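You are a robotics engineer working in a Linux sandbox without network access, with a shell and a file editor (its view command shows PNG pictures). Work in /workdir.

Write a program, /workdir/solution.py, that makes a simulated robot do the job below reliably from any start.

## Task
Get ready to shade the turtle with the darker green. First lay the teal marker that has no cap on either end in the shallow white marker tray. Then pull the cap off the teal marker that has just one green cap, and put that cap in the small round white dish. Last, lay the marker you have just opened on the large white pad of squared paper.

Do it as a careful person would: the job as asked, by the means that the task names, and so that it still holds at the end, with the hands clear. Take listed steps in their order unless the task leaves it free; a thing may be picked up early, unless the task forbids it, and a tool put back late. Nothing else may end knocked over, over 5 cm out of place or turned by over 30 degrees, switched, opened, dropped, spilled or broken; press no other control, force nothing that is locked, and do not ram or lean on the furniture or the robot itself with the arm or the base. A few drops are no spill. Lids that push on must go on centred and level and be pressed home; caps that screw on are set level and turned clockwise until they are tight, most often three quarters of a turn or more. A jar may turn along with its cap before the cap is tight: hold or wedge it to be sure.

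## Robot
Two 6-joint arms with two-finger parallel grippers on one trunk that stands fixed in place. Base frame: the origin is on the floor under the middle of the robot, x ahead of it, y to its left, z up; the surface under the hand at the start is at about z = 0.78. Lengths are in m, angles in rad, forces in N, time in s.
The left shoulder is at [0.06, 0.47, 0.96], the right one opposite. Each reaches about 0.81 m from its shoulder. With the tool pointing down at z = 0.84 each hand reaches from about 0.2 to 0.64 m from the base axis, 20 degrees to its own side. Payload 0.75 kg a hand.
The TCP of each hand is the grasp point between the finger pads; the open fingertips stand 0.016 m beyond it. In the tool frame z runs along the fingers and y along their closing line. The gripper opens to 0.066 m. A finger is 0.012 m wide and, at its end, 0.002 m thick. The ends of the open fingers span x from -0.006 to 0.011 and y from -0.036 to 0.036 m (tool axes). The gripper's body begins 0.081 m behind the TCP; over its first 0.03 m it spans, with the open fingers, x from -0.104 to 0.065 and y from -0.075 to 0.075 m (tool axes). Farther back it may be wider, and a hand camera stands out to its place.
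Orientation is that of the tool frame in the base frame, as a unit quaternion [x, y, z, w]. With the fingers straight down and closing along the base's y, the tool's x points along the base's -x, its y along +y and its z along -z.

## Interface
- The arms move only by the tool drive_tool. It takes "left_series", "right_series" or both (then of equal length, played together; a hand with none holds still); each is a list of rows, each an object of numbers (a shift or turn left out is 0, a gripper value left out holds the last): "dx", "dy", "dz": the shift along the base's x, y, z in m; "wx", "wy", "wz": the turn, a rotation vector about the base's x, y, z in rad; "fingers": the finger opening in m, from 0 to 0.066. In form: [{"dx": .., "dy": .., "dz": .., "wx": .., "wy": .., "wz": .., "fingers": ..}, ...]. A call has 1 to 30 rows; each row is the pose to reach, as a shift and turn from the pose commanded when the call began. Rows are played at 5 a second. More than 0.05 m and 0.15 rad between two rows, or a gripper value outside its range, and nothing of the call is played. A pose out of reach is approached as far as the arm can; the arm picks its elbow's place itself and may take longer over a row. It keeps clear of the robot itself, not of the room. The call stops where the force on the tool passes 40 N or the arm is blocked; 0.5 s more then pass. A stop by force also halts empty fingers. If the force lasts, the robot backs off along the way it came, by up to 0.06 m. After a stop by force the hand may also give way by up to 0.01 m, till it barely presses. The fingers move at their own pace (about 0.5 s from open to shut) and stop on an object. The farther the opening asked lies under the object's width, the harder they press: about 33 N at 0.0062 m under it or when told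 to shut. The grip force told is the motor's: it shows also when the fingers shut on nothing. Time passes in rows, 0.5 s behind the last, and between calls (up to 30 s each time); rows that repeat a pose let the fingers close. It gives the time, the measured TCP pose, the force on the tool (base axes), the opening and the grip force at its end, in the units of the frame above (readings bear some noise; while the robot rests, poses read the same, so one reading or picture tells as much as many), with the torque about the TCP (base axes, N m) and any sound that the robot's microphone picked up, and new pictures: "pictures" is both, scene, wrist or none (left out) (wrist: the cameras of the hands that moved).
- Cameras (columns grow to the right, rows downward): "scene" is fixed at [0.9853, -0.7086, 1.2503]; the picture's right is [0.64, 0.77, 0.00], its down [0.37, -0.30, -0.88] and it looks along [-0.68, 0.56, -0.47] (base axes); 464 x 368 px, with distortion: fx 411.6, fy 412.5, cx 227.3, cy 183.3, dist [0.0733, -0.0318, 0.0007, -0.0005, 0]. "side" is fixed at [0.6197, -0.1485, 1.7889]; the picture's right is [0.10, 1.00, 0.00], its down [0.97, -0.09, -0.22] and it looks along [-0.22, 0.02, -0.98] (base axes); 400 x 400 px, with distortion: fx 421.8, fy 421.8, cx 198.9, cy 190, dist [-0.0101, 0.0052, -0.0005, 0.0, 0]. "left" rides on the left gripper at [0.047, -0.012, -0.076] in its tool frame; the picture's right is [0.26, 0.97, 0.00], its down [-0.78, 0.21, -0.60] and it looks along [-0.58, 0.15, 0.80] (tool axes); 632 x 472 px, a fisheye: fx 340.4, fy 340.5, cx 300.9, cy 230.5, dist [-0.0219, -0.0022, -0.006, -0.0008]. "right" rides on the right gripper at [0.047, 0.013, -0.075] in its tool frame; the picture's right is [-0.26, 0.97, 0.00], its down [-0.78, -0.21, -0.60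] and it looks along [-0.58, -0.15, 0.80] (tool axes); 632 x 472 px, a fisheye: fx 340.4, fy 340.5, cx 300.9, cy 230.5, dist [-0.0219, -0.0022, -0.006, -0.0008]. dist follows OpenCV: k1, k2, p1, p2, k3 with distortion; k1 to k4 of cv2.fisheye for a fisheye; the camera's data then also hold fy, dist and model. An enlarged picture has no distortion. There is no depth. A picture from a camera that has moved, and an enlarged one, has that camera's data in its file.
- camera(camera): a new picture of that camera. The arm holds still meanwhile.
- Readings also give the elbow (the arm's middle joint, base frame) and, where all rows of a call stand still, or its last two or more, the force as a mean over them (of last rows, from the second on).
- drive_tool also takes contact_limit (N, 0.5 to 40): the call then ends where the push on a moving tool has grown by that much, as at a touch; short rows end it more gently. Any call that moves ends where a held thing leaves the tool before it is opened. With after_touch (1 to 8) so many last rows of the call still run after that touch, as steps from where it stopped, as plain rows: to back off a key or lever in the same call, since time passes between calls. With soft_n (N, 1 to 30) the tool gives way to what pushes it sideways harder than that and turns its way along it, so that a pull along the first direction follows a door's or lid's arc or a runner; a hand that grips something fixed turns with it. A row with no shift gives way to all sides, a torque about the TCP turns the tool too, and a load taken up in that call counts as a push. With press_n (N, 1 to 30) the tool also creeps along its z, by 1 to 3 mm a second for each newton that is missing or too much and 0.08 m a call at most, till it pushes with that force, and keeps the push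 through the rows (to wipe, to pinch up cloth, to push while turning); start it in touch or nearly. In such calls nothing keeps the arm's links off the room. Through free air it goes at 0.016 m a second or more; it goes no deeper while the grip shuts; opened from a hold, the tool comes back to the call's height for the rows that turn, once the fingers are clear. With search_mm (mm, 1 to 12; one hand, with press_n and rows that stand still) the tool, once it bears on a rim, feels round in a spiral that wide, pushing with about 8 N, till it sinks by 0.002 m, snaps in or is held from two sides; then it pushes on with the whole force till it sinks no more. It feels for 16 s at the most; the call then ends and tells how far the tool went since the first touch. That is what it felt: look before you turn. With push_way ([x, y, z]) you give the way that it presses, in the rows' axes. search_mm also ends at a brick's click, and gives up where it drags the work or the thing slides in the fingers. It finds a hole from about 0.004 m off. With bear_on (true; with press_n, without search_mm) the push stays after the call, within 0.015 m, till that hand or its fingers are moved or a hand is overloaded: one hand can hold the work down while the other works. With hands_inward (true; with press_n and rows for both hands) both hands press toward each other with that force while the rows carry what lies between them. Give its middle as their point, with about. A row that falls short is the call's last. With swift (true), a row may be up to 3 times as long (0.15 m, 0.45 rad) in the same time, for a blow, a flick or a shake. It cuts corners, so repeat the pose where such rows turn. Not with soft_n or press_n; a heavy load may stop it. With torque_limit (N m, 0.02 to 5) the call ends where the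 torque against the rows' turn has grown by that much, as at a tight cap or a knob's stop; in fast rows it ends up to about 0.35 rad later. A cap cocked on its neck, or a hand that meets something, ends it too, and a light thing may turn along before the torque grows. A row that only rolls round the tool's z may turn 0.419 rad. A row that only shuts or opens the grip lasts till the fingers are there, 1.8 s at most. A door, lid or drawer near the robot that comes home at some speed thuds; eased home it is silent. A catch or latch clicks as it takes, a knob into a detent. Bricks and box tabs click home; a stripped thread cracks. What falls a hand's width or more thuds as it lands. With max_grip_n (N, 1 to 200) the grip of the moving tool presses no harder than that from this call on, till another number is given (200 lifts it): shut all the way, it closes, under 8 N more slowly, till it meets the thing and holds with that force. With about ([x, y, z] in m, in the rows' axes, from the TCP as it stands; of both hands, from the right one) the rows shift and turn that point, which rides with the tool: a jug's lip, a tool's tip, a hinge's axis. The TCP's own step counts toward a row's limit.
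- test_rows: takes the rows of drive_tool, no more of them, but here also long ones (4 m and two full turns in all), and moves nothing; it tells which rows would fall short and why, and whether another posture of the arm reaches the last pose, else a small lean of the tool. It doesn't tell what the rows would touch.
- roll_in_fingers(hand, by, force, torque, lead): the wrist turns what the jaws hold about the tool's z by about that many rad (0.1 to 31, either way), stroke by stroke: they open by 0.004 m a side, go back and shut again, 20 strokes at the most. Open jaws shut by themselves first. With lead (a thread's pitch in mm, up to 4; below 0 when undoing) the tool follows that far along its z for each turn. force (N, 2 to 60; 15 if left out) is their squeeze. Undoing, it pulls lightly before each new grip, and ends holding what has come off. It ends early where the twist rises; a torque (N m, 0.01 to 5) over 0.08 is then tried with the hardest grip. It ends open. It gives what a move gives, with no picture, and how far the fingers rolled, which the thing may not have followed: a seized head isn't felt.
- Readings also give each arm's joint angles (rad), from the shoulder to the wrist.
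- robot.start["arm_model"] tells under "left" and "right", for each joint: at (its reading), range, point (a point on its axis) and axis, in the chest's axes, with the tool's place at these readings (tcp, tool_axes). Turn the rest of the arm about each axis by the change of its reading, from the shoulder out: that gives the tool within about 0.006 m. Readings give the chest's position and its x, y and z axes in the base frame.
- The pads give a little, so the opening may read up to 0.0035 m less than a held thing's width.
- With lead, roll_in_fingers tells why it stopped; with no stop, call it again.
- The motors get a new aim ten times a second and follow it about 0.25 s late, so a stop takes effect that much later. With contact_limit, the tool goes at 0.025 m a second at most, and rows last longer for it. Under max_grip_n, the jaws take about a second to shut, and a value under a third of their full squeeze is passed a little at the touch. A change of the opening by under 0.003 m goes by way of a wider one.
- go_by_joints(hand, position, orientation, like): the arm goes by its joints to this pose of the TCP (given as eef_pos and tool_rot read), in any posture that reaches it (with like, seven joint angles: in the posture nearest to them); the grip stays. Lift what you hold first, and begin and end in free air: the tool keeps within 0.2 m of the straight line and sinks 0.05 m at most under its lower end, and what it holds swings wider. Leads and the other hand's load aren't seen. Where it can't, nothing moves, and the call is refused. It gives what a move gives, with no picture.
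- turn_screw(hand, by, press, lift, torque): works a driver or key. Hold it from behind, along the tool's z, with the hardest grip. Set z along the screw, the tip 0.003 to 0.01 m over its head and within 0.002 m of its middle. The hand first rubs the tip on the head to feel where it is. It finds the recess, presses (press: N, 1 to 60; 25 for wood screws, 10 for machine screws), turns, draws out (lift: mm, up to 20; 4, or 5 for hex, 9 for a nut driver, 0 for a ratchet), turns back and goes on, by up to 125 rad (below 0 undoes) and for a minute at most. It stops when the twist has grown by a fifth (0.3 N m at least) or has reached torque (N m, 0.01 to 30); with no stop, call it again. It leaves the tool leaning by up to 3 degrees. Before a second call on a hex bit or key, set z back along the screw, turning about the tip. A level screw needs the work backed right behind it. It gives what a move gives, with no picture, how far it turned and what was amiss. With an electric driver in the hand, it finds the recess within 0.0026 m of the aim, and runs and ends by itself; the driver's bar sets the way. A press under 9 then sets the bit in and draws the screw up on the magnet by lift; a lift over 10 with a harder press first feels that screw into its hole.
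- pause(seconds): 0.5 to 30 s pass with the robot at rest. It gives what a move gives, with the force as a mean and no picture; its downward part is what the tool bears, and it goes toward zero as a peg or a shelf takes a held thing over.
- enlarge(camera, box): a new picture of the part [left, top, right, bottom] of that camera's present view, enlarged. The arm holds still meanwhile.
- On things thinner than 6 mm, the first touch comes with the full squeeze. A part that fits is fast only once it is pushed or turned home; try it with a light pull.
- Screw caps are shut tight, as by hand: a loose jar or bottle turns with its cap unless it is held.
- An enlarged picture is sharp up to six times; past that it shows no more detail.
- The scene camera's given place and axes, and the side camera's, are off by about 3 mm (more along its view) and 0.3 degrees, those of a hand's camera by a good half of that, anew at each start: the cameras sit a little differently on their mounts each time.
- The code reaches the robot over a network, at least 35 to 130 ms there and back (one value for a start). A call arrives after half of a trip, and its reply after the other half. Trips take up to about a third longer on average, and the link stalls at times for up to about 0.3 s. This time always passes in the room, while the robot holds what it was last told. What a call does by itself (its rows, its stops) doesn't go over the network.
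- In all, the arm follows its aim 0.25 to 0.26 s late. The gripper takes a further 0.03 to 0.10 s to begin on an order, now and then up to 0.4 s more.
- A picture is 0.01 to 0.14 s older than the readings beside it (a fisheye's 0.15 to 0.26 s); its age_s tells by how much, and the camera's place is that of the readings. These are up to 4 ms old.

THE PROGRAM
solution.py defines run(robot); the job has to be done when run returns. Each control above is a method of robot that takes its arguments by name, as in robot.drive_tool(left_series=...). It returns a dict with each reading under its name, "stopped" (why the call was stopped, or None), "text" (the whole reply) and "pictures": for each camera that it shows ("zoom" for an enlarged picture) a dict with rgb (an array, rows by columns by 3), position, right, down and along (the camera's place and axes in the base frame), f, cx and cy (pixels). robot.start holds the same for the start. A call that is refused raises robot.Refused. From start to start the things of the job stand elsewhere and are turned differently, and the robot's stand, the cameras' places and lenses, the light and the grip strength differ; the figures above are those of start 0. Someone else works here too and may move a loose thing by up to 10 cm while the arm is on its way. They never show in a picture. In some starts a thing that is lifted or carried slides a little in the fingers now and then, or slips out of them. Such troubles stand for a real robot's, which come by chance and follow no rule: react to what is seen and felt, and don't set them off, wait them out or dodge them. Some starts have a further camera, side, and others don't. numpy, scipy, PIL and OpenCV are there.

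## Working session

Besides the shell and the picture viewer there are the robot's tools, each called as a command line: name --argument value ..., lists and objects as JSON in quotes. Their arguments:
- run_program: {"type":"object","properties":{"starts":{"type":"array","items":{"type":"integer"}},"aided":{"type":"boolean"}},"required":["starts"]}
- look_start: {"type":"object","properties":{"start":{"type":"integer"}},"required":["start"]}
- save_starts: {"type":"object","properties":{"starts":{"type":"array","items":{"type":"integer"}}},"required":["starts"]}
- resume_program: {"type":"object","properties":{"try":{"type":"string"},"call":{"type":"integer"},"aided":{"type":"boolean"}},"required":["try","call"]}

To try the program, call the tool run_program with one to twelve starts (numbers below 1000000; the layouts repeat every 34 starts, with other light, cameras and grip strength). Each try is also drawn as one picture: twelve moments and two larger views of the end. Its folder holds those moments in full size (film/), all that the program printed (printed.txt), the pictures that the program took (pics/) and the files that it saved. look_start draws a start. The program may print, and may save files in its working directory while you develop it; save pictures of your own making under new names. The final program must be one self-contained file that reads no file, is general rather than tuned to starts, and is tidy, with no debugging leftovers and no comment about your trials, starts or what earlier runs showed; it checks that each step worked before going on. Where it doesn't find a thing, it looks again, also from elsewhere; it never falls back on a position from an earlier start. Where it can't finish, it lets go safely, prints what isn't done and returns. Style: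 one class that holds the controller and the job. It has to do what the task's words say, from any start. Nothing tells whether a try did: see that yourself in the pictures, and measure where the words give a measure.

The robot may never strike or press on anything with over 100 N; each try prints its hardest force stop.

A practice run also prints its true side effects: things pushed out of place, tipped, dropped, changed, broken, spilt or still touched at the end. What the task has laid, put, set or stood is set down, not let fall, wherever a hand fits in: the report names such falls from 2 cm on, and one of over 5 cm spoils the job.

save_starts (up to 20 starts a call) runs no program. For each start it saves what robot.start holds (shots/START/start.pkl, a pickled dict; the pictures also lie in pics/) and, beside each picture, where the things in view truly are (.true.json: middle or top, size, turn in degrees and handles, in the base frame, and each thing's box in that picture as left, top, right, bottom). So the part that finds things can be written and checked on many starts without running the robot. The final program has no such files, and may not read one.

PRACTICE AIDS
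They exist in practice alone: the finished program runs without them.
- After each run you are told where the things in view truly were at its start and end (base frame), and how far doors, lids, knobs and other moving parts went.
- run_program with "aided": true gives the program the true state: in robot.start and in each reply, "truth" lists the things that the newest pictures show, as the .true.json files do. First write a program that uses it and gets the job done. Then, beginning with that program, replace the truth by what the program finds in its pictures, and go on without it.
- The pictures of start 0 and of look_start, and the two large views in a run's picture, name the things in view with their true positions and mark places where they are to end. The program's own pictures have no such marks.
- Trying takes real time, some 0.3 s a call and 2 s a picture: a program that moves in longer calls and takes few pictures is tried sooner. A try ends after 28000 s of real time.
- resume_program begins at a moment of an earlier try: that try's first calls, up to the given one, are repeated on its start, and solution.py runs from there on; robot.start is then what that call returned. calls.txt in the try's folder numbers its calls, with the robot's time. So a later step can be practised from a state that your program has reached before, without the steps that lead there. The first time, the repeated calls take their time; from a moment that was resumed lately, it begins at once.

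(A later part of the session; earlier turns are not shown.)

run_program --starts '[126,127,128,129,130,131,132,133,134,135,148,182]' --aided false

```text
start 126: the program ran to its end; ended at 345 s after 164 calls; force stops 0; side effects: none; picture: runs/021_start126/film.png
truly, at the start (base frame, m): light green marker middle [0.32, -0.235, 0.786], turned 0.0 degrees; marker tray top [0.33, -0.47, 0.782], turned 90.0 degrees; dark green marker middle [0.4, -0.115, 0.787], turned 0.0 degrees; dark green brush tip cap middle [0.4, -0.068, 0.787], turned 0.0 degrees; bead dish top [0.299, 0.077, 0.787], turned 105.0 degrees; grid paper pad middle [0.541, -0.197, 0.782], turned 91.0 degrees; bead dish middle [0.299, 0.077, 0.797], turned 105.0 degrees; sky blue fine tip cap middle [0.39, -0.473, 0.791], turned -91.0 degrees; sky blue marker middle [0.313, -0.472, 0.791], turned 89.0 degrees; pink fine tip cap middle [0.392, -0.511, 0.791], turned -90.0 degrees; marker tray middle [0.33, -0.47, 0.786], turned 90.0 degrees; pink marker middle [0.315, -0.511, 0.791], turned 90.0 degrees; yellow fine tip cap middle [0.394, -0.549, 0.791], turned -89.0 degrees; sky blue brush tip cap middle [0.266, -0.471, 0.791], turned 89.0 degrees; yellow marker middle [0.317, -0.55, 0.791], turned 91.0 degrees; pink brush tip cap middle [0.268, -0.511, 0.791], turned 90.0 degrees
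truly, at the end (base frame, m): light green marker middle [0.346, -0.416, 0.79], turned -88.0 degrees; marker tray top [0.33, -0.47, 0.782], turned 90.0 degrees; dark green marker middle [0.597, -0.181, 0.79], turned -13.0 degrees; dark green brush tip cap middle [0.299, 0.078, 0.794], turned 0.0 degrees; bead dish top [0.299, 0.077, 0.787], turned 105.0 degrees; grid paper pad middle [0.541, -0.197, 0.782], turned 91.0 degrees; spray button middle [0.53, 0.325, 0.892], slid to -0.0 (shut 0.0, open 0.006); sky blue fine tip cap middle [0.39, -0.473, 0.791], turned -91.0 degrees; sky blue marker middle [0.313, -0.472, 0.791], turned 89.0 degrees; pink fine tip cap middle [0.392, -0.511, 0.791], turned -90.0 degrees; marker tray middle [0.33, -0.47, 0.786], turned 90.0 degrees; pink marker middle [0.315, -0.511, 0.791], turned 90.0 degrees; yellow fine tip cap middle [0.394, -0.549, 0.791], turned -89.0 degrees; sky blue brush tip cap middle [0.266, -0.471, 0.791], turned 89.0 degrees; yellow marker middle [0.317, -0.55, 0.791], turned 91.0 degrees; stamp cleaner spray middle [0.53, 0.325, 0.83], turned -90.0 degrees
truly, parts that move: spray button slides from 0 (shut) to 6 (open) mm: -0 at the start, -0 to -0 on the way, -0 at the end; turtle stamp case lid turns from 0 (shut) to 178 (open) degrees: -0 at the start, -0 to -0 on the way, -0 at the end
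The job is done.

start 127: the program ran to its end; ended at 345 s after 168 calls; force stops 0; side effects: none; picture: runs/021_start127/film.png
truly, at the start (base frame, m): light green marker middle [0.32, -0.235, 0.786], turned 0.0 degrees; marker tray top [0.33, -0.47, 0.782], turned 90.0 degrees; dark green marker middle [0.4, -0.115, 0.787], turned 0.0 degrees; dark green brush tip cap middle [0.4, -0.068, 0.787], turned 0.0 degrees; bead dish top [0.309, 0.02, 0.787], turned -31.0 degrees; grid paper pad middle [0.584, -0.358, 0.782], turned 173.0 degrees; bead dish middle [0.309, 0.02, 0.797], turned -31.0 degrees; sky blue marker middle [0.313, -0.472, 0.791], turned 89.0 degrees; sky blue brush tip cap middle [0.266, -0.471, 0.791], turned 89.0 degrees; marker tray middle [0.33, -0.47, 0.786], turned 90.0 degrees; sky blue fine tip cap middle [0.39, -0.473, 0.791], turned -91.0 degrees; pink marker middle [0.315, -0.511, 0.791], turned 90.0 degrees; pink brush tip cap middle [0.268, -0.511, 0.791], turned 90.0 degrees; pink fine tip cap middle [0.392, -0.511, 0.791], turned -90.0 degrees; yellow marker middle [0.317, -0.55, 0.791], turned 91.0 degrees; yellow brush tip cap middle [0.27, -0.551, 0.791], turned 91.0 degrees
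truly, at the end (base frame, m): light green marker middle [0.342, -0.418, 0.79], turned -90.0 degrees; marker tray top [0.33, -0.47, 0.782], turned 90.0 degrees; dark green marker middle [0.541, -0.325, 0.79], turned -30.0 degrees; dark green brush tip cap middle [0.307, 0.022, 0.794], turned 1.0 degrees; bead dish top [0.309, 0.021, 0.787], turned -30.0 degrees; grid paper pad middle [0.583, -0.358, 0.782], turned 173.0 degrees; spray button middle [0.53, 0.325, 0.892], slid to -0.0 (shut 0.0, open 0.006); sky blue fine tip cap middle [0.39, -0.473, 0.791], turned -91.0 degrees; sky blue marker middle [0.313, -0.472, 0.791], turned 89.0 degrees; pink fine tip cap middle [0.392, -0.511, 0.791], turned -90.0 degrees; marker tray middle [0.33, -0.47, 0.786], turned 90.0 degrees; pink marker middle [0.315, -0.511, 0.791], turned 90.0 degrees; sky blue brush tip cap middle [0.266, -0.471, 0.791], turned 89.0 degrees; yellow fine tip cap middle [0.394, -0.549, 0.791], turned -89.0 degrees; yellow marker middle [0.317, -0.55, 0.791], turned 91.0 degrees; stamp cleaner spray middle [0.53, 0.325, 0.83], turned -90.0 degrees
truly, parts that move: spray button slides from 0 (shut) to 6 (open) mm: -0 at the start, -0 to -0 on the way, -0 at the end; turtle stamp case lid turns from 0 (shut) to 178 (open) degrees: -0 at the start, -0 to -0 on the way, -0 at the end
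The job is done.

start 128: the program ran to its end; ended at 338 s after 168 calls; force stops 0; side effects: none; picture: runs/021_start128/film.png
truly, at the start (base frame, m): light green marker middle [0.32, -0.185, 0.786], turned 0.0 degrees; marker tray top [0.33, -0.42, 0.782], turned 90.0 degrees; dark green marker middle [0.4, -0.065, 0.787], turned 0.0 degrees; dark green brush tip cap middle [0.4, -0.018, 0.787], turned 0.0 degrees; bead dish top [0.32, 0.064, 0.787], turned 10.0 degrees; grid paper pad middle [0.544, -0.174, 0.782], turned -175.0 degrees; bead dish middle [0.32, 0.064, 0.797], turned 10.0 degrees; sky blue fine tip cap middle [0.39, -0.423, 0.791], turned -91.0 degrees; pink fine tip cap middle [0.392, -0.461, 0.791], turned -90.0 degrees; sky blue marker middle [0.313, -0.422, 0.791], turned 89.0 degrees; pink marker middle [0.315, -0.461, 0.791], turned 90.0 degrees; marker tray middle [0.33, -0.42, 0.786], turned 90.0 degrees; yellow fine tip cap middle [0.394, -0.499, 0.791], turned -89.0 degrees; yellow marker middle [0.317, -0.5, 0.791], turned 91.0 degrees; sky blue brush tip cap middle [0.266, -0.421, 0.791], turned 89.0 degrees; pink brush tip cap middle [0.268, -0.461, 0.791], turned 90.0 degrees
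truly, at the end (base frame, m): light green marker middle [0.344, -0.37, 0.79], turned -91.0 degrees; marker tray top [0.33, -0.42, 0.782], turned 90.0 degrees; dark green marker middle [0.497, -0.15, 0.79], turned -19.0 degrees; dark green brush tip cap middle [0.322, 0.061, 0.794], turned -1.0 degrees; bead dish top [0.32, 0.064, 0.787], turned 10.0 degrees; grid paper pad middle [0.544, -0.174, 0.782], turned -175.0 degrees; sky blue fine tip cap middle [0.39, -0.423, 0.791], turned -91.0 degrees; pink fine tip cap middle [0.392, -0.461, 0.791], turned -90.0 degrees; sky blue marker middle [0.313, -0.422, 0.791], turned 89.0 degrees; pink marker middle [0.315, -0.461, 0.791], turned 90.0 degrees; spray button middle [0.53, 0.375, 0.892], slid to -0.0 (shut 0.0, open 0.006); marker tray middle [0.33, -0.42, 0.786], turned 90.0 degrees; yellow fine tip cap middle [0.394, -0.499, 0.791], turned -89.0 degrees; yellow marker middle [0.317, -0.5, 0.791], turned 91.0 degrees; sky blue brush tip cap middle [0.266, -0.421, 0.791], turned 89.0 degrees; pink brush tip cap middle [0.268, -0.461, 0.791], turned 90.0 degrees
truly, parts that move: spray button slides from 0 (shut) to 6 (open) mm: -0 at the start, -0 to -0 on the way, -0 at the end
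The job is done.

start 129: the program ran to its end; ended at 351 s after 165 calls; force stops 0; side effects: none; picture: runs/021_start129/film.png
truly, at the start (base frame, m): light green marker middle [0.32, -0.185, 0.786], turned 0.0 degrees; marker tray top [0.33, -0.42, 0.782], turned 90.0 degrees; dark green marker middle [0.4, -0.065, 0.787], turned 0.0 degrees; dark green brush tip cap middle [0.4, -0.018, 0.787], turned 0.0 degrees; bead dish top [0.25, -0.007, 0.787], turned 3.0 degrees; grid paper pad middle [0.563, -0.278, 0.782], turned 168.0 degrees; bead dish middle [0.25, -0.007, 0.797], turned 3.0 degrees; sky blue marker middle [0.313, -0.422, 0.791], turned 89.0 degrees; sky blue brush tip cap middle [0.266, -0.421, 0.791], turned 89.0 degrees; marker tray middle [0.33, -0.42, 0.786], turned 90.0 degrees; sky blue fine tip cap middle [0.39, -0.423, 0.791], turned -91.0 degrees; pink marker middle [0.315, -0.461, 0.791], turned 90.0 degrees; pink brush tip cap middle [0.268, -0.461, 0.791], turned 90.0 degrees; pink fine tip cap middle [0.392, -0.461, 0.791], turned -90.0 degrees; yellow marker middle [0.317, -0.5, 0.791], turned 91.0 degrees; yellow brush tip cap middle [0.27, -0.501, 0.791], turned 91.0 degrees
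truly, at the end (base frame, m): light green marker middle [0.345, -0.366, 0.79], turned -90.0 degrees; marker tray top [0.33, -0.42, 0.782], turned 90.0 degrees; dark green marker middle [0.529, -0.243, 0.79], turned -36.0 degrees; dark green brush tip cap middle [0.248, -0.006, 0.794], turned 0.0 degrees; bead dish top [0.25, -0.007, 0.787], turned 3.0 degrees; grid paper pad middle [0.563, -0.278, 0.782], turned 168.0 degrees; sky blue fine tip cap middle [0.39, -0.423, 0.791], turned -91.0 degrees; pink fine tip cap middle [0.392, -0.461, 0.791], turned -90.0 degrees; sky blue marker middle [0.313, -0.422, 0.791], turned 89.0 degrees; pink marker middle [0.315, -0.461, 0.791], turned 90.0 degrees; marker tray middle [0.33, -0.42, 0.786], turned 90.0 degrees; yellow fine tip cap middle [0.394, -0.499, 0.791], turned -89.0 degrees; yellow marker middle [0.317, -0.5, 0.791], turned 91.0 degrees; sky blue brush tip cap middle [0.266, -0.421, 0.791], turned 89.0 degrees; pink brush tip cap middle [0.268, -0.461, 0.791], turned 90.0 degrees; yellow brush tip cap middle [0.27, -0.501, 0.791], turned 91.0 degrees
truly, parts that move: spray button slides from 0 (shut) to 6 (open) mm: -0 at the start, -0 to -0 on the way, -0 at the end; turtle stamp case lid turns from 0 (shut) to 178 (open) degrees: -0 at the start, -0 to -0 on the way, -0 at the end
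The job is done.

start 130: the program ran to its end; ended at 345 s after 161 calls; force stops 0; side effects: none; picture: runs/021_start130/film.png
truly, at the start (base frame, m): light green marker middle [0.32, -0.185, 0.786], turned 0.0 degrees; marker tray top [0.33, -0.42, 0.782], turned 90.0 degrees; dark green marker middle [0.4, -0.065, 0.787], turned 0.0 degrees; dark green brush tip cap middle [0.4, -0.018, 0.787], turned 0.0 degrees; bead dish top [0.291, 0.014, 0.787], turned -125.0 degrees; grid paper pad middle [0.556, -0.262, 0.782], turned -22.0 degrees; bead dish middle [0.291, 0.014, 0.797], turned -125.0 degrees; sky blue fine tip cap middle [0.39, -0.423, 0.791], turned -91.0 degrees; pink fine tip cap middle [0.392, -0.461, 0.791], turned -90.0 degrees; sky blue marker middle [0.313, -0.422, 0.791], turned 89.0 degrees; yellow fine tip cap middle [0.394, -0.499, 0.791], turned -89.0 degrees; pink marker middle [0.315, -0.461, 0.791], turned 90.0 degrees; marker tray middle [0.33, -0.42, 0.786], turned 90.0 degrees; yellow marker middle [0.317, -0.5, 0.791], turned 91.0 degrees; sky blue brush tip cap middle [0.266, -0.421, 0.791], turned 89.0 degrees; pink brush tip cap middle [0.268, -0.461, 0.791], turned 90.0 degrees
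truly, at the end (base frame, m): light green marker middle [0.344, -0.367, 0.79], turned -90.0 degrees; marker tray top [0.33, -0.42, 0.782], turned 90.0 degrees; dark green marker middle [0.608, -0.283, 0.79], turned -47.0 degrees; dark green brush tip cap middle [0.291, 0.013, 0.794], turned 1.0 degrees; bead dish top [0.291, 0.014, 0.787], turned -125.0 degrees; grid paper pad middle [0.556, -0.262, 0.782], turned -22.0 degrees; sky blue fine tip cap middle [0.39, -0.423, 0.791], turned -91.0 degrees; spray button middle [0.53, 0.375, 0.892], slid to -0.0 (shut 0.0, open 0.006); pink fine tip cap middle [0.392, -0.461, 0.791], turned -90.0 degrees; sky blue marker middle [0.313, -0.422, 0.791], turned 89.0 degrees; pink marker middle [0.315, -0.461, 0.791], turned 90.0 degrees; marker tray middle [0.33, -0.42, 0.786], turned 90.0 degrees; yellow fine tip cap middle [0.394, -0.499, 0.791], turned -89.0 degrees; yellow marker middle [0.317, -0.5, 0.791], turned 91.0 degrees; sky blue brush tip cap middle [0.266, -0.421, 0.791], turned 89.0 degrees; pink brush tip cap middle [0.268, -0.461, 0.791], turned 90.0 degrees
truly, parts that move: spray button slides from 0 (shut) to 6 (open) mm: -0 at the start, -0 to -0 on the way, -0 at the end; turtle stamp case lid turns from 0 (shut) to 178 (open) degrees: -0 at the start, -0 to -0 on the way, -0 at the end; square punch lever turns from 0 (shut) to 20 (open) degrees: -0 at the start, -0 to -0 on the way, -0 at the end
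The job is done.

start 131: the program ran to its end; ended at 337 s after 163 calls; force stops 0; side effects: none; picture: runs/021_start131/film.png
truly, at the start (base frame, m): light green marker middle [0.37, -0.235, 0.786], turned 0.0 degrees; marker tray top [0.38, -0.47, 0.782], turned 90.0 degrees; dark green marker middle [0.45, -0.115, 0.787], turned 0.0 degrees; dark green brush tip cap middle [0.45, -0.068, 0.787], turned 0.0 degrees; bead dish top [0.339, 0.105, 0.787], turned 156.0 degrees; grid paper pad middle [0.617, -0.278, 0.782], turned -90.0 degrees; bead dish middle [0.339, 0.105, 0.797], turned 156.0 degrees; sky blue marker middle [0.363, -0.472, 0.791], turned 89.0 degrees; sky blue fine tip cap middle [0.44, -0.473, 0.791], turned -91.0 degrees; marker tray middle [0.38, -0.47, 0.786], turned 90.0 degrees; sky blue brush tip cap middle [0.316, -0.471, 0.791], turned 89.0 degrees; pink marker middle [0.365, -0.511, 0.791], turned 90.0 degrees; pink fine tip cap middle [0.442, -0.511, 0.791], turned -90.0 degrees; pink brush tip cap middle [0.318, -0.511, 0.791], turned 90.0 degrees; yellow marker middle [0.367, -0.55, 0.791], turned 91.0 degrees; yellow fine tip cap middle [0.444, -0.549, 0.791], turned -89.0 degrees
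truly, at the end (base frame, m): light green marker middle [0.391, -0.417, 0.79], turned -88.0 degrees; marker tray top [0.38, -0.47, 0.782], turned 90.0 degrees; dark green marker middle [0.563, -0.258, 0.79], turned 7.0 degrees; dark green brush tip cap middle [0.341, 0.106, 0.794], turned 1.0 degrees; bead dish top [0.339, 0.105, 0.787], turned 156.0 degrees; grid paper pad middle [0.617, -0.278, 0.782], turned -91.0 degrees; sky blue marker middle [0.363, -0.472, 0.791], turned 89.0 degrees; sky blue fine tip cap middle [0.44, -0.473, 0.791], turned -91.0 degrees; marker tray middle [0.38, -0.47, 0.786], turned 90.0 degrees; sky blue brush tip cap middle [0.316, -0.471, 0.791], turned 89.0 degrees; pink marker middle [0.365, -0.511, 0.791], turned 90.0 degrees; pink fine tip cap middle [0.442, -0.511, 0.791], turned -90.0 degrees; pink brush tip cap middle [0.318, -0.511, 0.791], turned 90.0 degrees; spray button middle [0.58, 0.325, 0.892], slid to -0.0 (shut 0.0, open 0.006); yellow marker middle [0.367, -0.55, 0.791], turned 91.0 degrees; yellow fine tip cap middle [0.444, -0.549, 0.791], turned -89.0 degrees
truly, parts that move: spray button slides from 0 (shut) to 6 (open) mm: -0 at the start, -0 to -0 on the way, -0 at the end; turtle stamp case lid turns from 0 (shut) to 178 (open) degrees: -0 at the start, -0 to -0 on the way, -0 at the end
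The job is done.

start 132: the program ran to its end; ended at 331 s after 165 calls; force stops 0; side effects: none; picture: runs/021_start132/film.png
truly, at the start (base frame, m): light green marker middle [0.32, -0.185, 0.786], turned 0.0 degrees; marker tray top [0.33, -0.42, 0.782], turned 90.0 degrees; dark green marker middle [0.4, -0.065, 0.787], turned 0.0 degrees; dark green brush tip cap middle [0.4, -0.018, 0.787], turned 0.0 degrees; bead dish top [0.286, 0.005, 0.787], turned -107.0 degrees; grid paper pad middle [0.552, -0.321, 0.782], turned 164.0 degrees; bead dish middle [0.286, 0.005, 0.797], turned -107.0 degrees; sky blue fine tip cap middle [0.39, -0.423, 0.791], turned -91.0 degrees; pink fine tip cap middle [0.392, -0.461, 0.791], turned -90.0 degrees; sky blue marker middle [0.313, -0.422, 0.791], turned 89.0 degrees; marker tray middle [0.33, -0.42, 0.786], turned 90.0 degrees; pink marker middle [0.315, -0.461, 0.791], turned 90.0 degrees; yellow fine tip cap middle [0.394, -0.499, 0.791], turned -89.0 degrees; yellow marker middle [0.317, -0.5, 0.791], turned 91.0 degrees; sky blue brush tip cap middle [0.266, -0.421, 0.791], turned 89.0 degrees; pink brush tip cap middle [0.268, -0.461, 0.791], turned 90.0 degrees
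truly, at the end (base frame, m): light green marker middle [0.34, -0.369, 0.79], turned -91.0 degrees; marker tray top [0.33, -0.42, 0.782], turned 90.0 degrees; dark green marker middle [0.519, -0.286, 0.79], turned -39.0 degrees; dark green brush tip cap middle [0.28, 0.003, 0.794], turned -4.0 degrees; bead dish top [0.286, 0.005, 0.787], turned -107.0 degrees; grid paper pad middle [0.552, -0.321, 0.782], turned 164.0 degrees; sky blue fine tip cap middle [0.39, -0.423, 0.791], turned -91.0 degrees; pink fine tip cap middle [0.392, -0.461, 0.791], turned -90.0 degrees; sky blue marker middle [0.313, -0.422, 0.791], turned 89.0 degrees; pink marker middle [0.315, -0.461, 0.791], turned 90.0 degrees; yellow fine tip cap middle [0.394, -0.499, 0.791], turned -89.0 degrees; marker tray middle [0.33, -0.42, 0.786], turned 90.0 degrees; yellow marker middle [0.317, -0.5, 0.791], turned 91.0 degrees; sky blue brush tip cap middle [0.266, -0.421, 0.791], turned 89.0 degrees; pink brush tip cap middle [0.268, -0.461, 0.791], turned 90.0 degrees; yellow brush tip cap middle [0.27, -0.501, 0.791], turned 91.0 degrees
truly, parts that move: spray button slides from 0 (shut) to 6 (open) mm: -0 at the start, -0 to -0 on the way, -0 at the end
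The job is done.

start 133: the program ran to its end; ended at 335 s after 163 calls; force stops 0; side effects: none; picture: runs/021_start133/film.png
truly, at the start (base frame, m): light green marker middle [0.32, -0.185, 0.786], turned 0.0 degrees; marker tray top [0.33, -0.42, 0.782], turned 90.0 degrees; dark green marker middle [0.4, -0.065, 0.787], turned 0.0 degrees; dark green brush tip cap middle [0.4, -0.018, 0.787], turned 0.0 degrees; bead dish top [0.354, 0.148, 0.787], turned -113.0 degrees; grid paper pad middle [0.556, -0.21, 0.782], turned -160.0 degrees; bead dish middle [0.354, 0.148, 0.797], turned -113.0 degrees; stamp scrubber middle [0.525, 0.24, 0.786], turned -88.0 degrees; light green fine tip cap middle [0.642, 0.003, 0.787], turned 61.0 degrees; sky blue marker middle [0.313, -0.422, 0.791], turned 89.0 degrees; dark green fine tip cap middle [0.67, 0.05, 0.797], turned -90.0 degrees; sky blue brush tip cap middle [0.266, -0.421, 0.791], turned 89.0 degrees; thanks stamp middle [0.645, 0.135, 0.789], turned -82.0 degrees; marker tray middle [0.33, -0.42, 0.786], turned 90.0 degrees; turtle card strip middle [0.585, -0.193, 0.784]; sky blue fine tip cap middle [0.39, -0.423, 0.791], turned -91.0 degrees
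truly, at the end (base frame, m): light green marker middle [0.342, -0.366, 0.79], turned -90.0 degrees; marker tray top [0.33, -0.42, 0.782], turned 90.0 degrees; dark green marker middle [0.538, -0.174, 0.79], turned -33.0 degrees; dark green brush tip cap middle [0.355, 0.148, 0.794], turned 0.0 degrees; bead dish top [0.354, 0.148, 0.787], turned -113.0 degrees; grid paper pad middle [0.556, -0.21, 0.782], turned -160.0 degrees; sky blue fine tip cap middle [0.39, -0.423, 0.791], turned -91.0 degrees; pink fine tip cap middle [0.392, -0.461, 0.791], turned -90.0 degrees; sky blue marker middle [0.313, -0.422, 0.791], turned 89.0 degrees; pink marker middle [0.315, -0.461, 0.791], turned 90.0 degrees; marker tray middle [0.33, -0.42, 0.786], turned 90.0 degrees; yellow fine tip cap middle [0.394, -0.499, 0.791], turned -89.0 degrees; yellow marker middle [0.317, -0.5, 0.791], turned 91.0 degrees; sky blue brush tip cap middle [0.266, -0.421, 0.791], turned 89.0 degrees; pink brush tip cap middle [0.268, -0.461, 0.791], turned 90.0 degrees; bead dish middle [0.354, 0.148, 0.797], turned -113.0 degrees
truly, parts that move: spray button slides from 0 (shut) to 6 (open) mm: -0 at the start, -0 to -0 on the way, -0 at the end; turtle stamp case lid turns from 0 (shut) to 178 (open) degrees: -0 at the start, -0 to -0 on the way, -0 at the end
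The job is done.

start 134: the program ran to its end; ended at 344 s after 159 calls; force stops 0; side effects: none; picture: runs/021_start134/film.png
truly, at the start (base frame, m): light green marker middle [0.37, -0.135, 0.786], turned 0.0 degrees; marker tray top [0.38, -0.37, 0.782], turned 90.0 degrees; dark green marker middle [0.45, -0.015, 0.787], turned 0.0 degrees; dark green brush tip cap middle [0.45, 0.032, 0.787], turned 0.0 degrees; bead dish top [0.305, 0.19, 0.787], turned 39.0 degrees; grid paper pad middle [0.612, -0.227, 0.782], turned -167.0 degrees; sky blue marker middle [0.363, -0.372, 0.791], turned 89.0 degrees; sky blue fine tip cap middle [0.44, -0.373, 0.791], turned -91.0 degrees; marker tray middle [0.38, -0.37, 0.786], turned 90.0 degrees; sky blue brush tip cap middle [0.316, -0.371, 0.791], turned 89.0 degrees; pink marker middle [0.365, -0.411, 0.791], turned 90.0 degrees; pink fine tip cap middle [0.442, -0.411, 0.791], turned -90.0 degrees; bead dish middle [0.305, 0.19, 0.797], turned 39.0 degrees; pink brush tip cap middle [0.318, -0.411, 0.791], turned 90.0 degrees; yellow marker middle [0.367, -0.45, 0.791], turned 91.0 degrees; yellow fine tip cap middle [0.444, -0.449, 0.791], turned -89.0 degrees
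truly, at the end (base frame, m): light green marker middle [0.393, -0.319, 0.79], turned -90.0 degrees; marker tray top [0.38, -0.37, 0.782], turned 90.0 degrees; dark green marker middle [0.6, -0.188, 0.79], turned -41.0 degrees; dark green brush tip cap middle [0.306, 0.189, 0.794], turned -2.0 degrees; bead dish top [0.305, 0.19, 0.787], turned 39.0 degrees; grid paper pad middle [0.612, -0.227, 0.782], turned -167.0 degrees; pink marker middle [0.365, -0.411, 0.791], turned 90.0 degrees; yellow marker middle [0.367, -0.45, 0.791], turned 91.0 degrees; sky blue marker middle [0.363, -0.372, 0.791], turned 89.0 degrees; pink fine tip cap middle [0.442, -0.411, 0.791], turned -90.0 degrees; sky blue fine tip cap middle [0.44, -0.373, 0.791], turned -91.0 degrees; yellow fine tip cap middle [0.444, -0.449, 0.791], turned -89.0 degrees; bead dish middle [0.305, 0.19, 0.797], turned 39.0 degrees; pink brush tip cap middle [0.318, -0.411, 0.791], turned 90.0 degrees; marker tray middle [0.38, -0.37, 0.786], turned 90.0 degrees; yellow brush tip cap middle [0.32, -0.451, 0.791], turned 91.0 degrees
truly, parts that move: spray button slides from 0 (shut) to 6 (open) mm: -0 at the start, -0 to -0 on the way, -0 at the end; turtle stamp case lid turns from 0 (shut) to 178 (open) degrees: -0 at the start, -0 to -0 on the way, -0 at the end
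The job is done.

start 135: the program ran to its end; ended at 346 s after 159 calls; force stops 0; side effects: none; picture: runs/021_start135/film.png
truly, at the start (base frame, m): light green marker middle [0.32, -0.085, 0.786], turned 0.0 degrees; marker tray top [0.33, -0.32, 0.782], turned 90.0 degrees; dark green marker middle [0.4, 0.035, 0.787], turned 0.0 degrees; dark green brush tip cap middle [0.4, 0.082, 0.787], turned 0.0 degrees; bead dish top [0.466, 0.202, 0.787], turned 4.0 degrees; grid paper pad middle [0.561, -0.121, 0.782], turned -20.0 degrees; sky blue fine tip cap middle [0.39, -0.323, 0.791], turned -91.0 degrees; sky blue marker middle [0.313, -0.322, 0.791], turned 89.0 degrees; marker tray middle [0.33, -0.32, 0.786], turned 90.0 degrees; turtle card strip middle [0.528, -0.116, 0.784]; sky blue brush tip cap middle [0.266, -0.321, 0.791], turned 89.0 degrees; pink fine tip cap middle [0.392, -0.361, 0.791], turned -90.0 degrees; pink marker middle [0.315, -0.361, 0.791], turned 90.0 degrees; pink brush tip cap middle [0.268, -0.361, 0.791], turned 90.0 degrees; yellow fine tip cap middle [0.394, -0.399, 0.791], turned -89.0 degrees; yellow marker middle [0.317, -0.4, 0.791], turned 91.0 degrees
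truly, at the end (base frame, m): light green marker middle [0.313, -0.269, 0.79], turned 91.0 degrees; marker tray top [0.33, -0.32, 0.782], turned 90.0 degrees; dark green marker middle [0.616, -0.137, 0.79], turned -43.0 degrees; dark green brush tip cap middle [0.465, 0.201, 0.794], turned 0.0 degrees; bead dish top [0.466, 0.202, 0.787], turned 4.0 degrees; grid paper pad middle [0.561, -0.121, 0.782], turned -20.0 degrees; yellow fine tip cap middle [0.394, -0.399, 0.791], turned -89.0 degrees; pink fine tip cap middle [0.392, -0.361, 0.791], turned -90.0 degrees; yellow marker middle [0.317, -0.4, 0.791], turned 91.0 degrees; pink marker middle [0.315, -0.361, 0.791], turned 90.0 degrees; sky blue fine tip cap middle [0.39, -0.323, 0.791], turned -91.0 degrees; sky blue marker middle [0.313, -0.322, 0.791], turned 89.0 degrees; yellow brush tip cap middle [0.27, -0.401, 0.791], turned 91.0 degrees; marker tray middle [0.33, -0.32, 0.786], turned 90.0 degrees; pink brush tip cap middle [0.268, -0.361, 0.791], turned 90.0 degrees; bead dish middle [0.466, 0.202, 0.797], turned 4.0 degrees
truly, parts that move: spray button slides from 0 (shut) to 6 (open) mm: -0 at the start, -0 to -0 on the way, -0 at the end; turtle stamp case lid turns from 0 (shut) to 178 (open) degrees: -0 at the start, -0 to -0 on the way, -0 at the end; square punch ram slides from 0 (shut) to 8 (open) mm: -0 at the start, -0 to -0 on the way, -0 at the end
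The job is done.

start 148: the program ran to its end; ended at 347 s after 160 calls; force stops 0; side effects: none; picture: runs/021_start148/film.png
truly, at the start (base frame, m): light green marker middle [0.32, -0.185, 0.786], turned 0.0 degrees; marker tray top [0.33, -0.42, 0.782], turned 90.0 degrees; dark green marker middle [0.4, -0.065, 0.787], turned 0.0 degrees; dark green brush tip cap middle [0.4, -0.018, 0.787], turned 0.0 degrees; bead dish top [0.319, 0.154, 0.787], turned 136.0 degrees; grid paper pad middle [0.55, -0.161, 0.782], turned -91.0 degrees; bead dish middle [0.319, 0.154, 0.797], turned 136.0 degrees; sky blue fine tip cap middle [0.39, -0.423, 0.791], turned -91.0 degrees; pink fine tip cap middle [0.392, -0.461, 0.791], turned -90.0 degrees; sky blue marker middle [0.313, -0.422, 0.791], turned 89.0 degrees; marker tray middle [0.33, -0.42, 0.786], turned 90.0 degrees; yellow fine tip cap middle [0.394, -0.499, 0.791], turned -89.0 degrees; pink marker middle [0.315, -0.461, 0.791], turned 90.0 degrees; yellow marker middle [0.317, -0.5, 0.791], turned 91.0 degrees; sky blue brush tip cap middle [0.266, -0.421, 0.791], turned 89.0 degrees; pink brush tip cap middle [0.268, -0.461, 0.791], turned 90.0 degrees
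truly, at the end (base frame, m): light green marker middle [0.341, -0.369, 0.79], turned -90.0 degrees; marker tray top [0.33, -0.42, 0.782], turned 90.0 degrees; dark green marker middle [0.5, -0.153, 0.79], turned 15.0 degrees; dark green brush tip cap middle [0.32, 0.154, 0.794], turned 1.0 degrees; bead dish top [0.319, 0.154, 0.787], turned 136.0 degrees; grid paper pad middle [0.55, -0.161, 0.782], turned -91.0 degrees; sky blue fine tip cap middle [0.39, -0.423, 0.791], turned -91.0 degrees; pink fine tip cap middle [0.392, -0.461, 0.791], turned -90.0 degrees; sky blue marker middle [0.313, -0.422, 0.791], turned 89.0 degrees; spray button middle [0.53, 0.375, 0.892], slid to -0.0 (shut 0.0, open 0.006); pink marker middle [0.315, -0.461, 0.791], turned 90.0 degrees; marker tray middle [0.33, -0.42, 0.786], turned 90.0 degrees; yellow fine tip cap middle [0.394, -0.499, 0.791], turned -89.0 degrees; yellow marker middle [0.317, -0.5, 0.791], turned 91.0 degrees; sky blue brush tip cap middle [0.266, -0.421, 0.791], turned 89.0 degrees; bead dish middle [0.319, 0.154, 0.797], turned 136.0 degrees
truly, parts that move: spray button slides from 0 (shut) to 6 (open) mm: -0 at the start, -0 to -0 on the way, -0 at the end; turtle stamp case lid turns from 0 (shut) to 178 (open) degrees: -0 at the start, -0 to -0 on the way, -0 at the end
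The job is done.

start 182: the program ran to its end; ended at 346 s after 165 calls; force stops 0; side effects: none; picture: runs/021_start182/film.png
truly, at the start (base frame, m): light green marker middle [0.32, -0.185, 0.786], turned 0.0 degrees; marker tray top [0.33, -0.42, 0.782], turned 90.0 degrees; dark green marker middle [0.4, -0.065, 0.787], turned 0.0 degrees; dark green brush tip cap middle [0.4, -0.018, 0.787], turned 0.0 degrees; bead dish top [0.319, 0.154, 0.787], turned 136.0 degrees; grid paper pad middle [0.55, -0.161, 0.782], turned -91.0 degrees; bead dish middle [0.319, 0.154, 0.797], turned 136.0 degrees; turtle card strip middle [0.545, -0.128, 0.784]; sky blue brush tip cap middle [0.266, -0.421, 0.791], turned 89.0 degrees; sky blue marker middle [0.313, -0.422, 0.791], turned 89.0 degrees; marker tray middle [0.33, -0.42, 0.786], turned 90.0 degrees; sky blue fine tip cap middle [0.39, -0.423, 0.791], turned -91.0 degrees; pink brush tip cap middle [0.268, -0.461, 0.791], turned 90.0 degrees; pink marker middle [0.315, -0.461, 0.791], turned 90.0 degrees; stamp scrubber middle [0.525, 0.24, 0.786], turned -88.0 degrees; pink fine tip cap middle [0.392, -0.461, 0.791], turned -90.0 degrees
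truly, at the end (base frame, m): light green marker middle [0.344, -0.368, 0.79], turned -90.0 degrees; marker tray top [0.33, -0.42, 0.782], turned 90.0 degrees; dark green marker middle [0.494, -0.153, 0.79], turned 16.0 degrees; dark green brush tip cap middle [0.319, 0.152, 0.794], turned 0.0 degrees; bead dish top [0.319, 0.154, 0.787], turned 136.0 degrees; grid paper pad middle [0.55, -0.161, 0.782], turned -91.0 degrees; sky blue fine tip cap middle [0.39, -0.423, 0.791], turned -91.0 degrees; pink fine tip cap middle [0.392, -0.461, 0.791], turned -90.0 degrees; sky blue marker middle [0.313, -0.422, 0.791], turned 89.0 degrees; pink marker middle [0.315, -0.461, 0.791], turned 90.0 degrees; marker tray middle [0.33, -0.42, 0.786], turned 90.0 degrees; yellow fine tip cap middle [0.394, -0.499, 0.791], turned -89.0 degrees; yellow marker middle [0.317, -0.5, 0.791], turned 91.0 degrees; sky blue brush tip cap middle [0.266, -0.421, 0.791], turned 89.0 degrees; bead dish middle [0.319, 0.154, 0.797], turned 136.0 degrees; pink brush tip cap middle [0.268, -0.461, 0.791], turned 90.0 degrees
truly, parts that move: spray button slides from 0 (shut) to 6 (open) mm: -0 at the start, -0 to -0 on the way, -0 at the end; turtle stamp case lid turns from 0 (shut) to 178 (open) degrees: -0 at the start, -0 to -0 on the way, -0 at the end
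The job is done.
```

```bash
cd /workdir; cmp solution.py dev/lib.py && echo same; wc -l solution.py; ls runs | tail -20
```

```text
same
1161 solution.py
018_start125
019_start114
020_start114
020_start40
020_start41
020_start42
020_start43
020_start44
021_start126
021_start127
021_start128
021_start129
021_start130
021_start131
021_start132
021_start133
021_start134
021_start135
021_start148
021_start182
```

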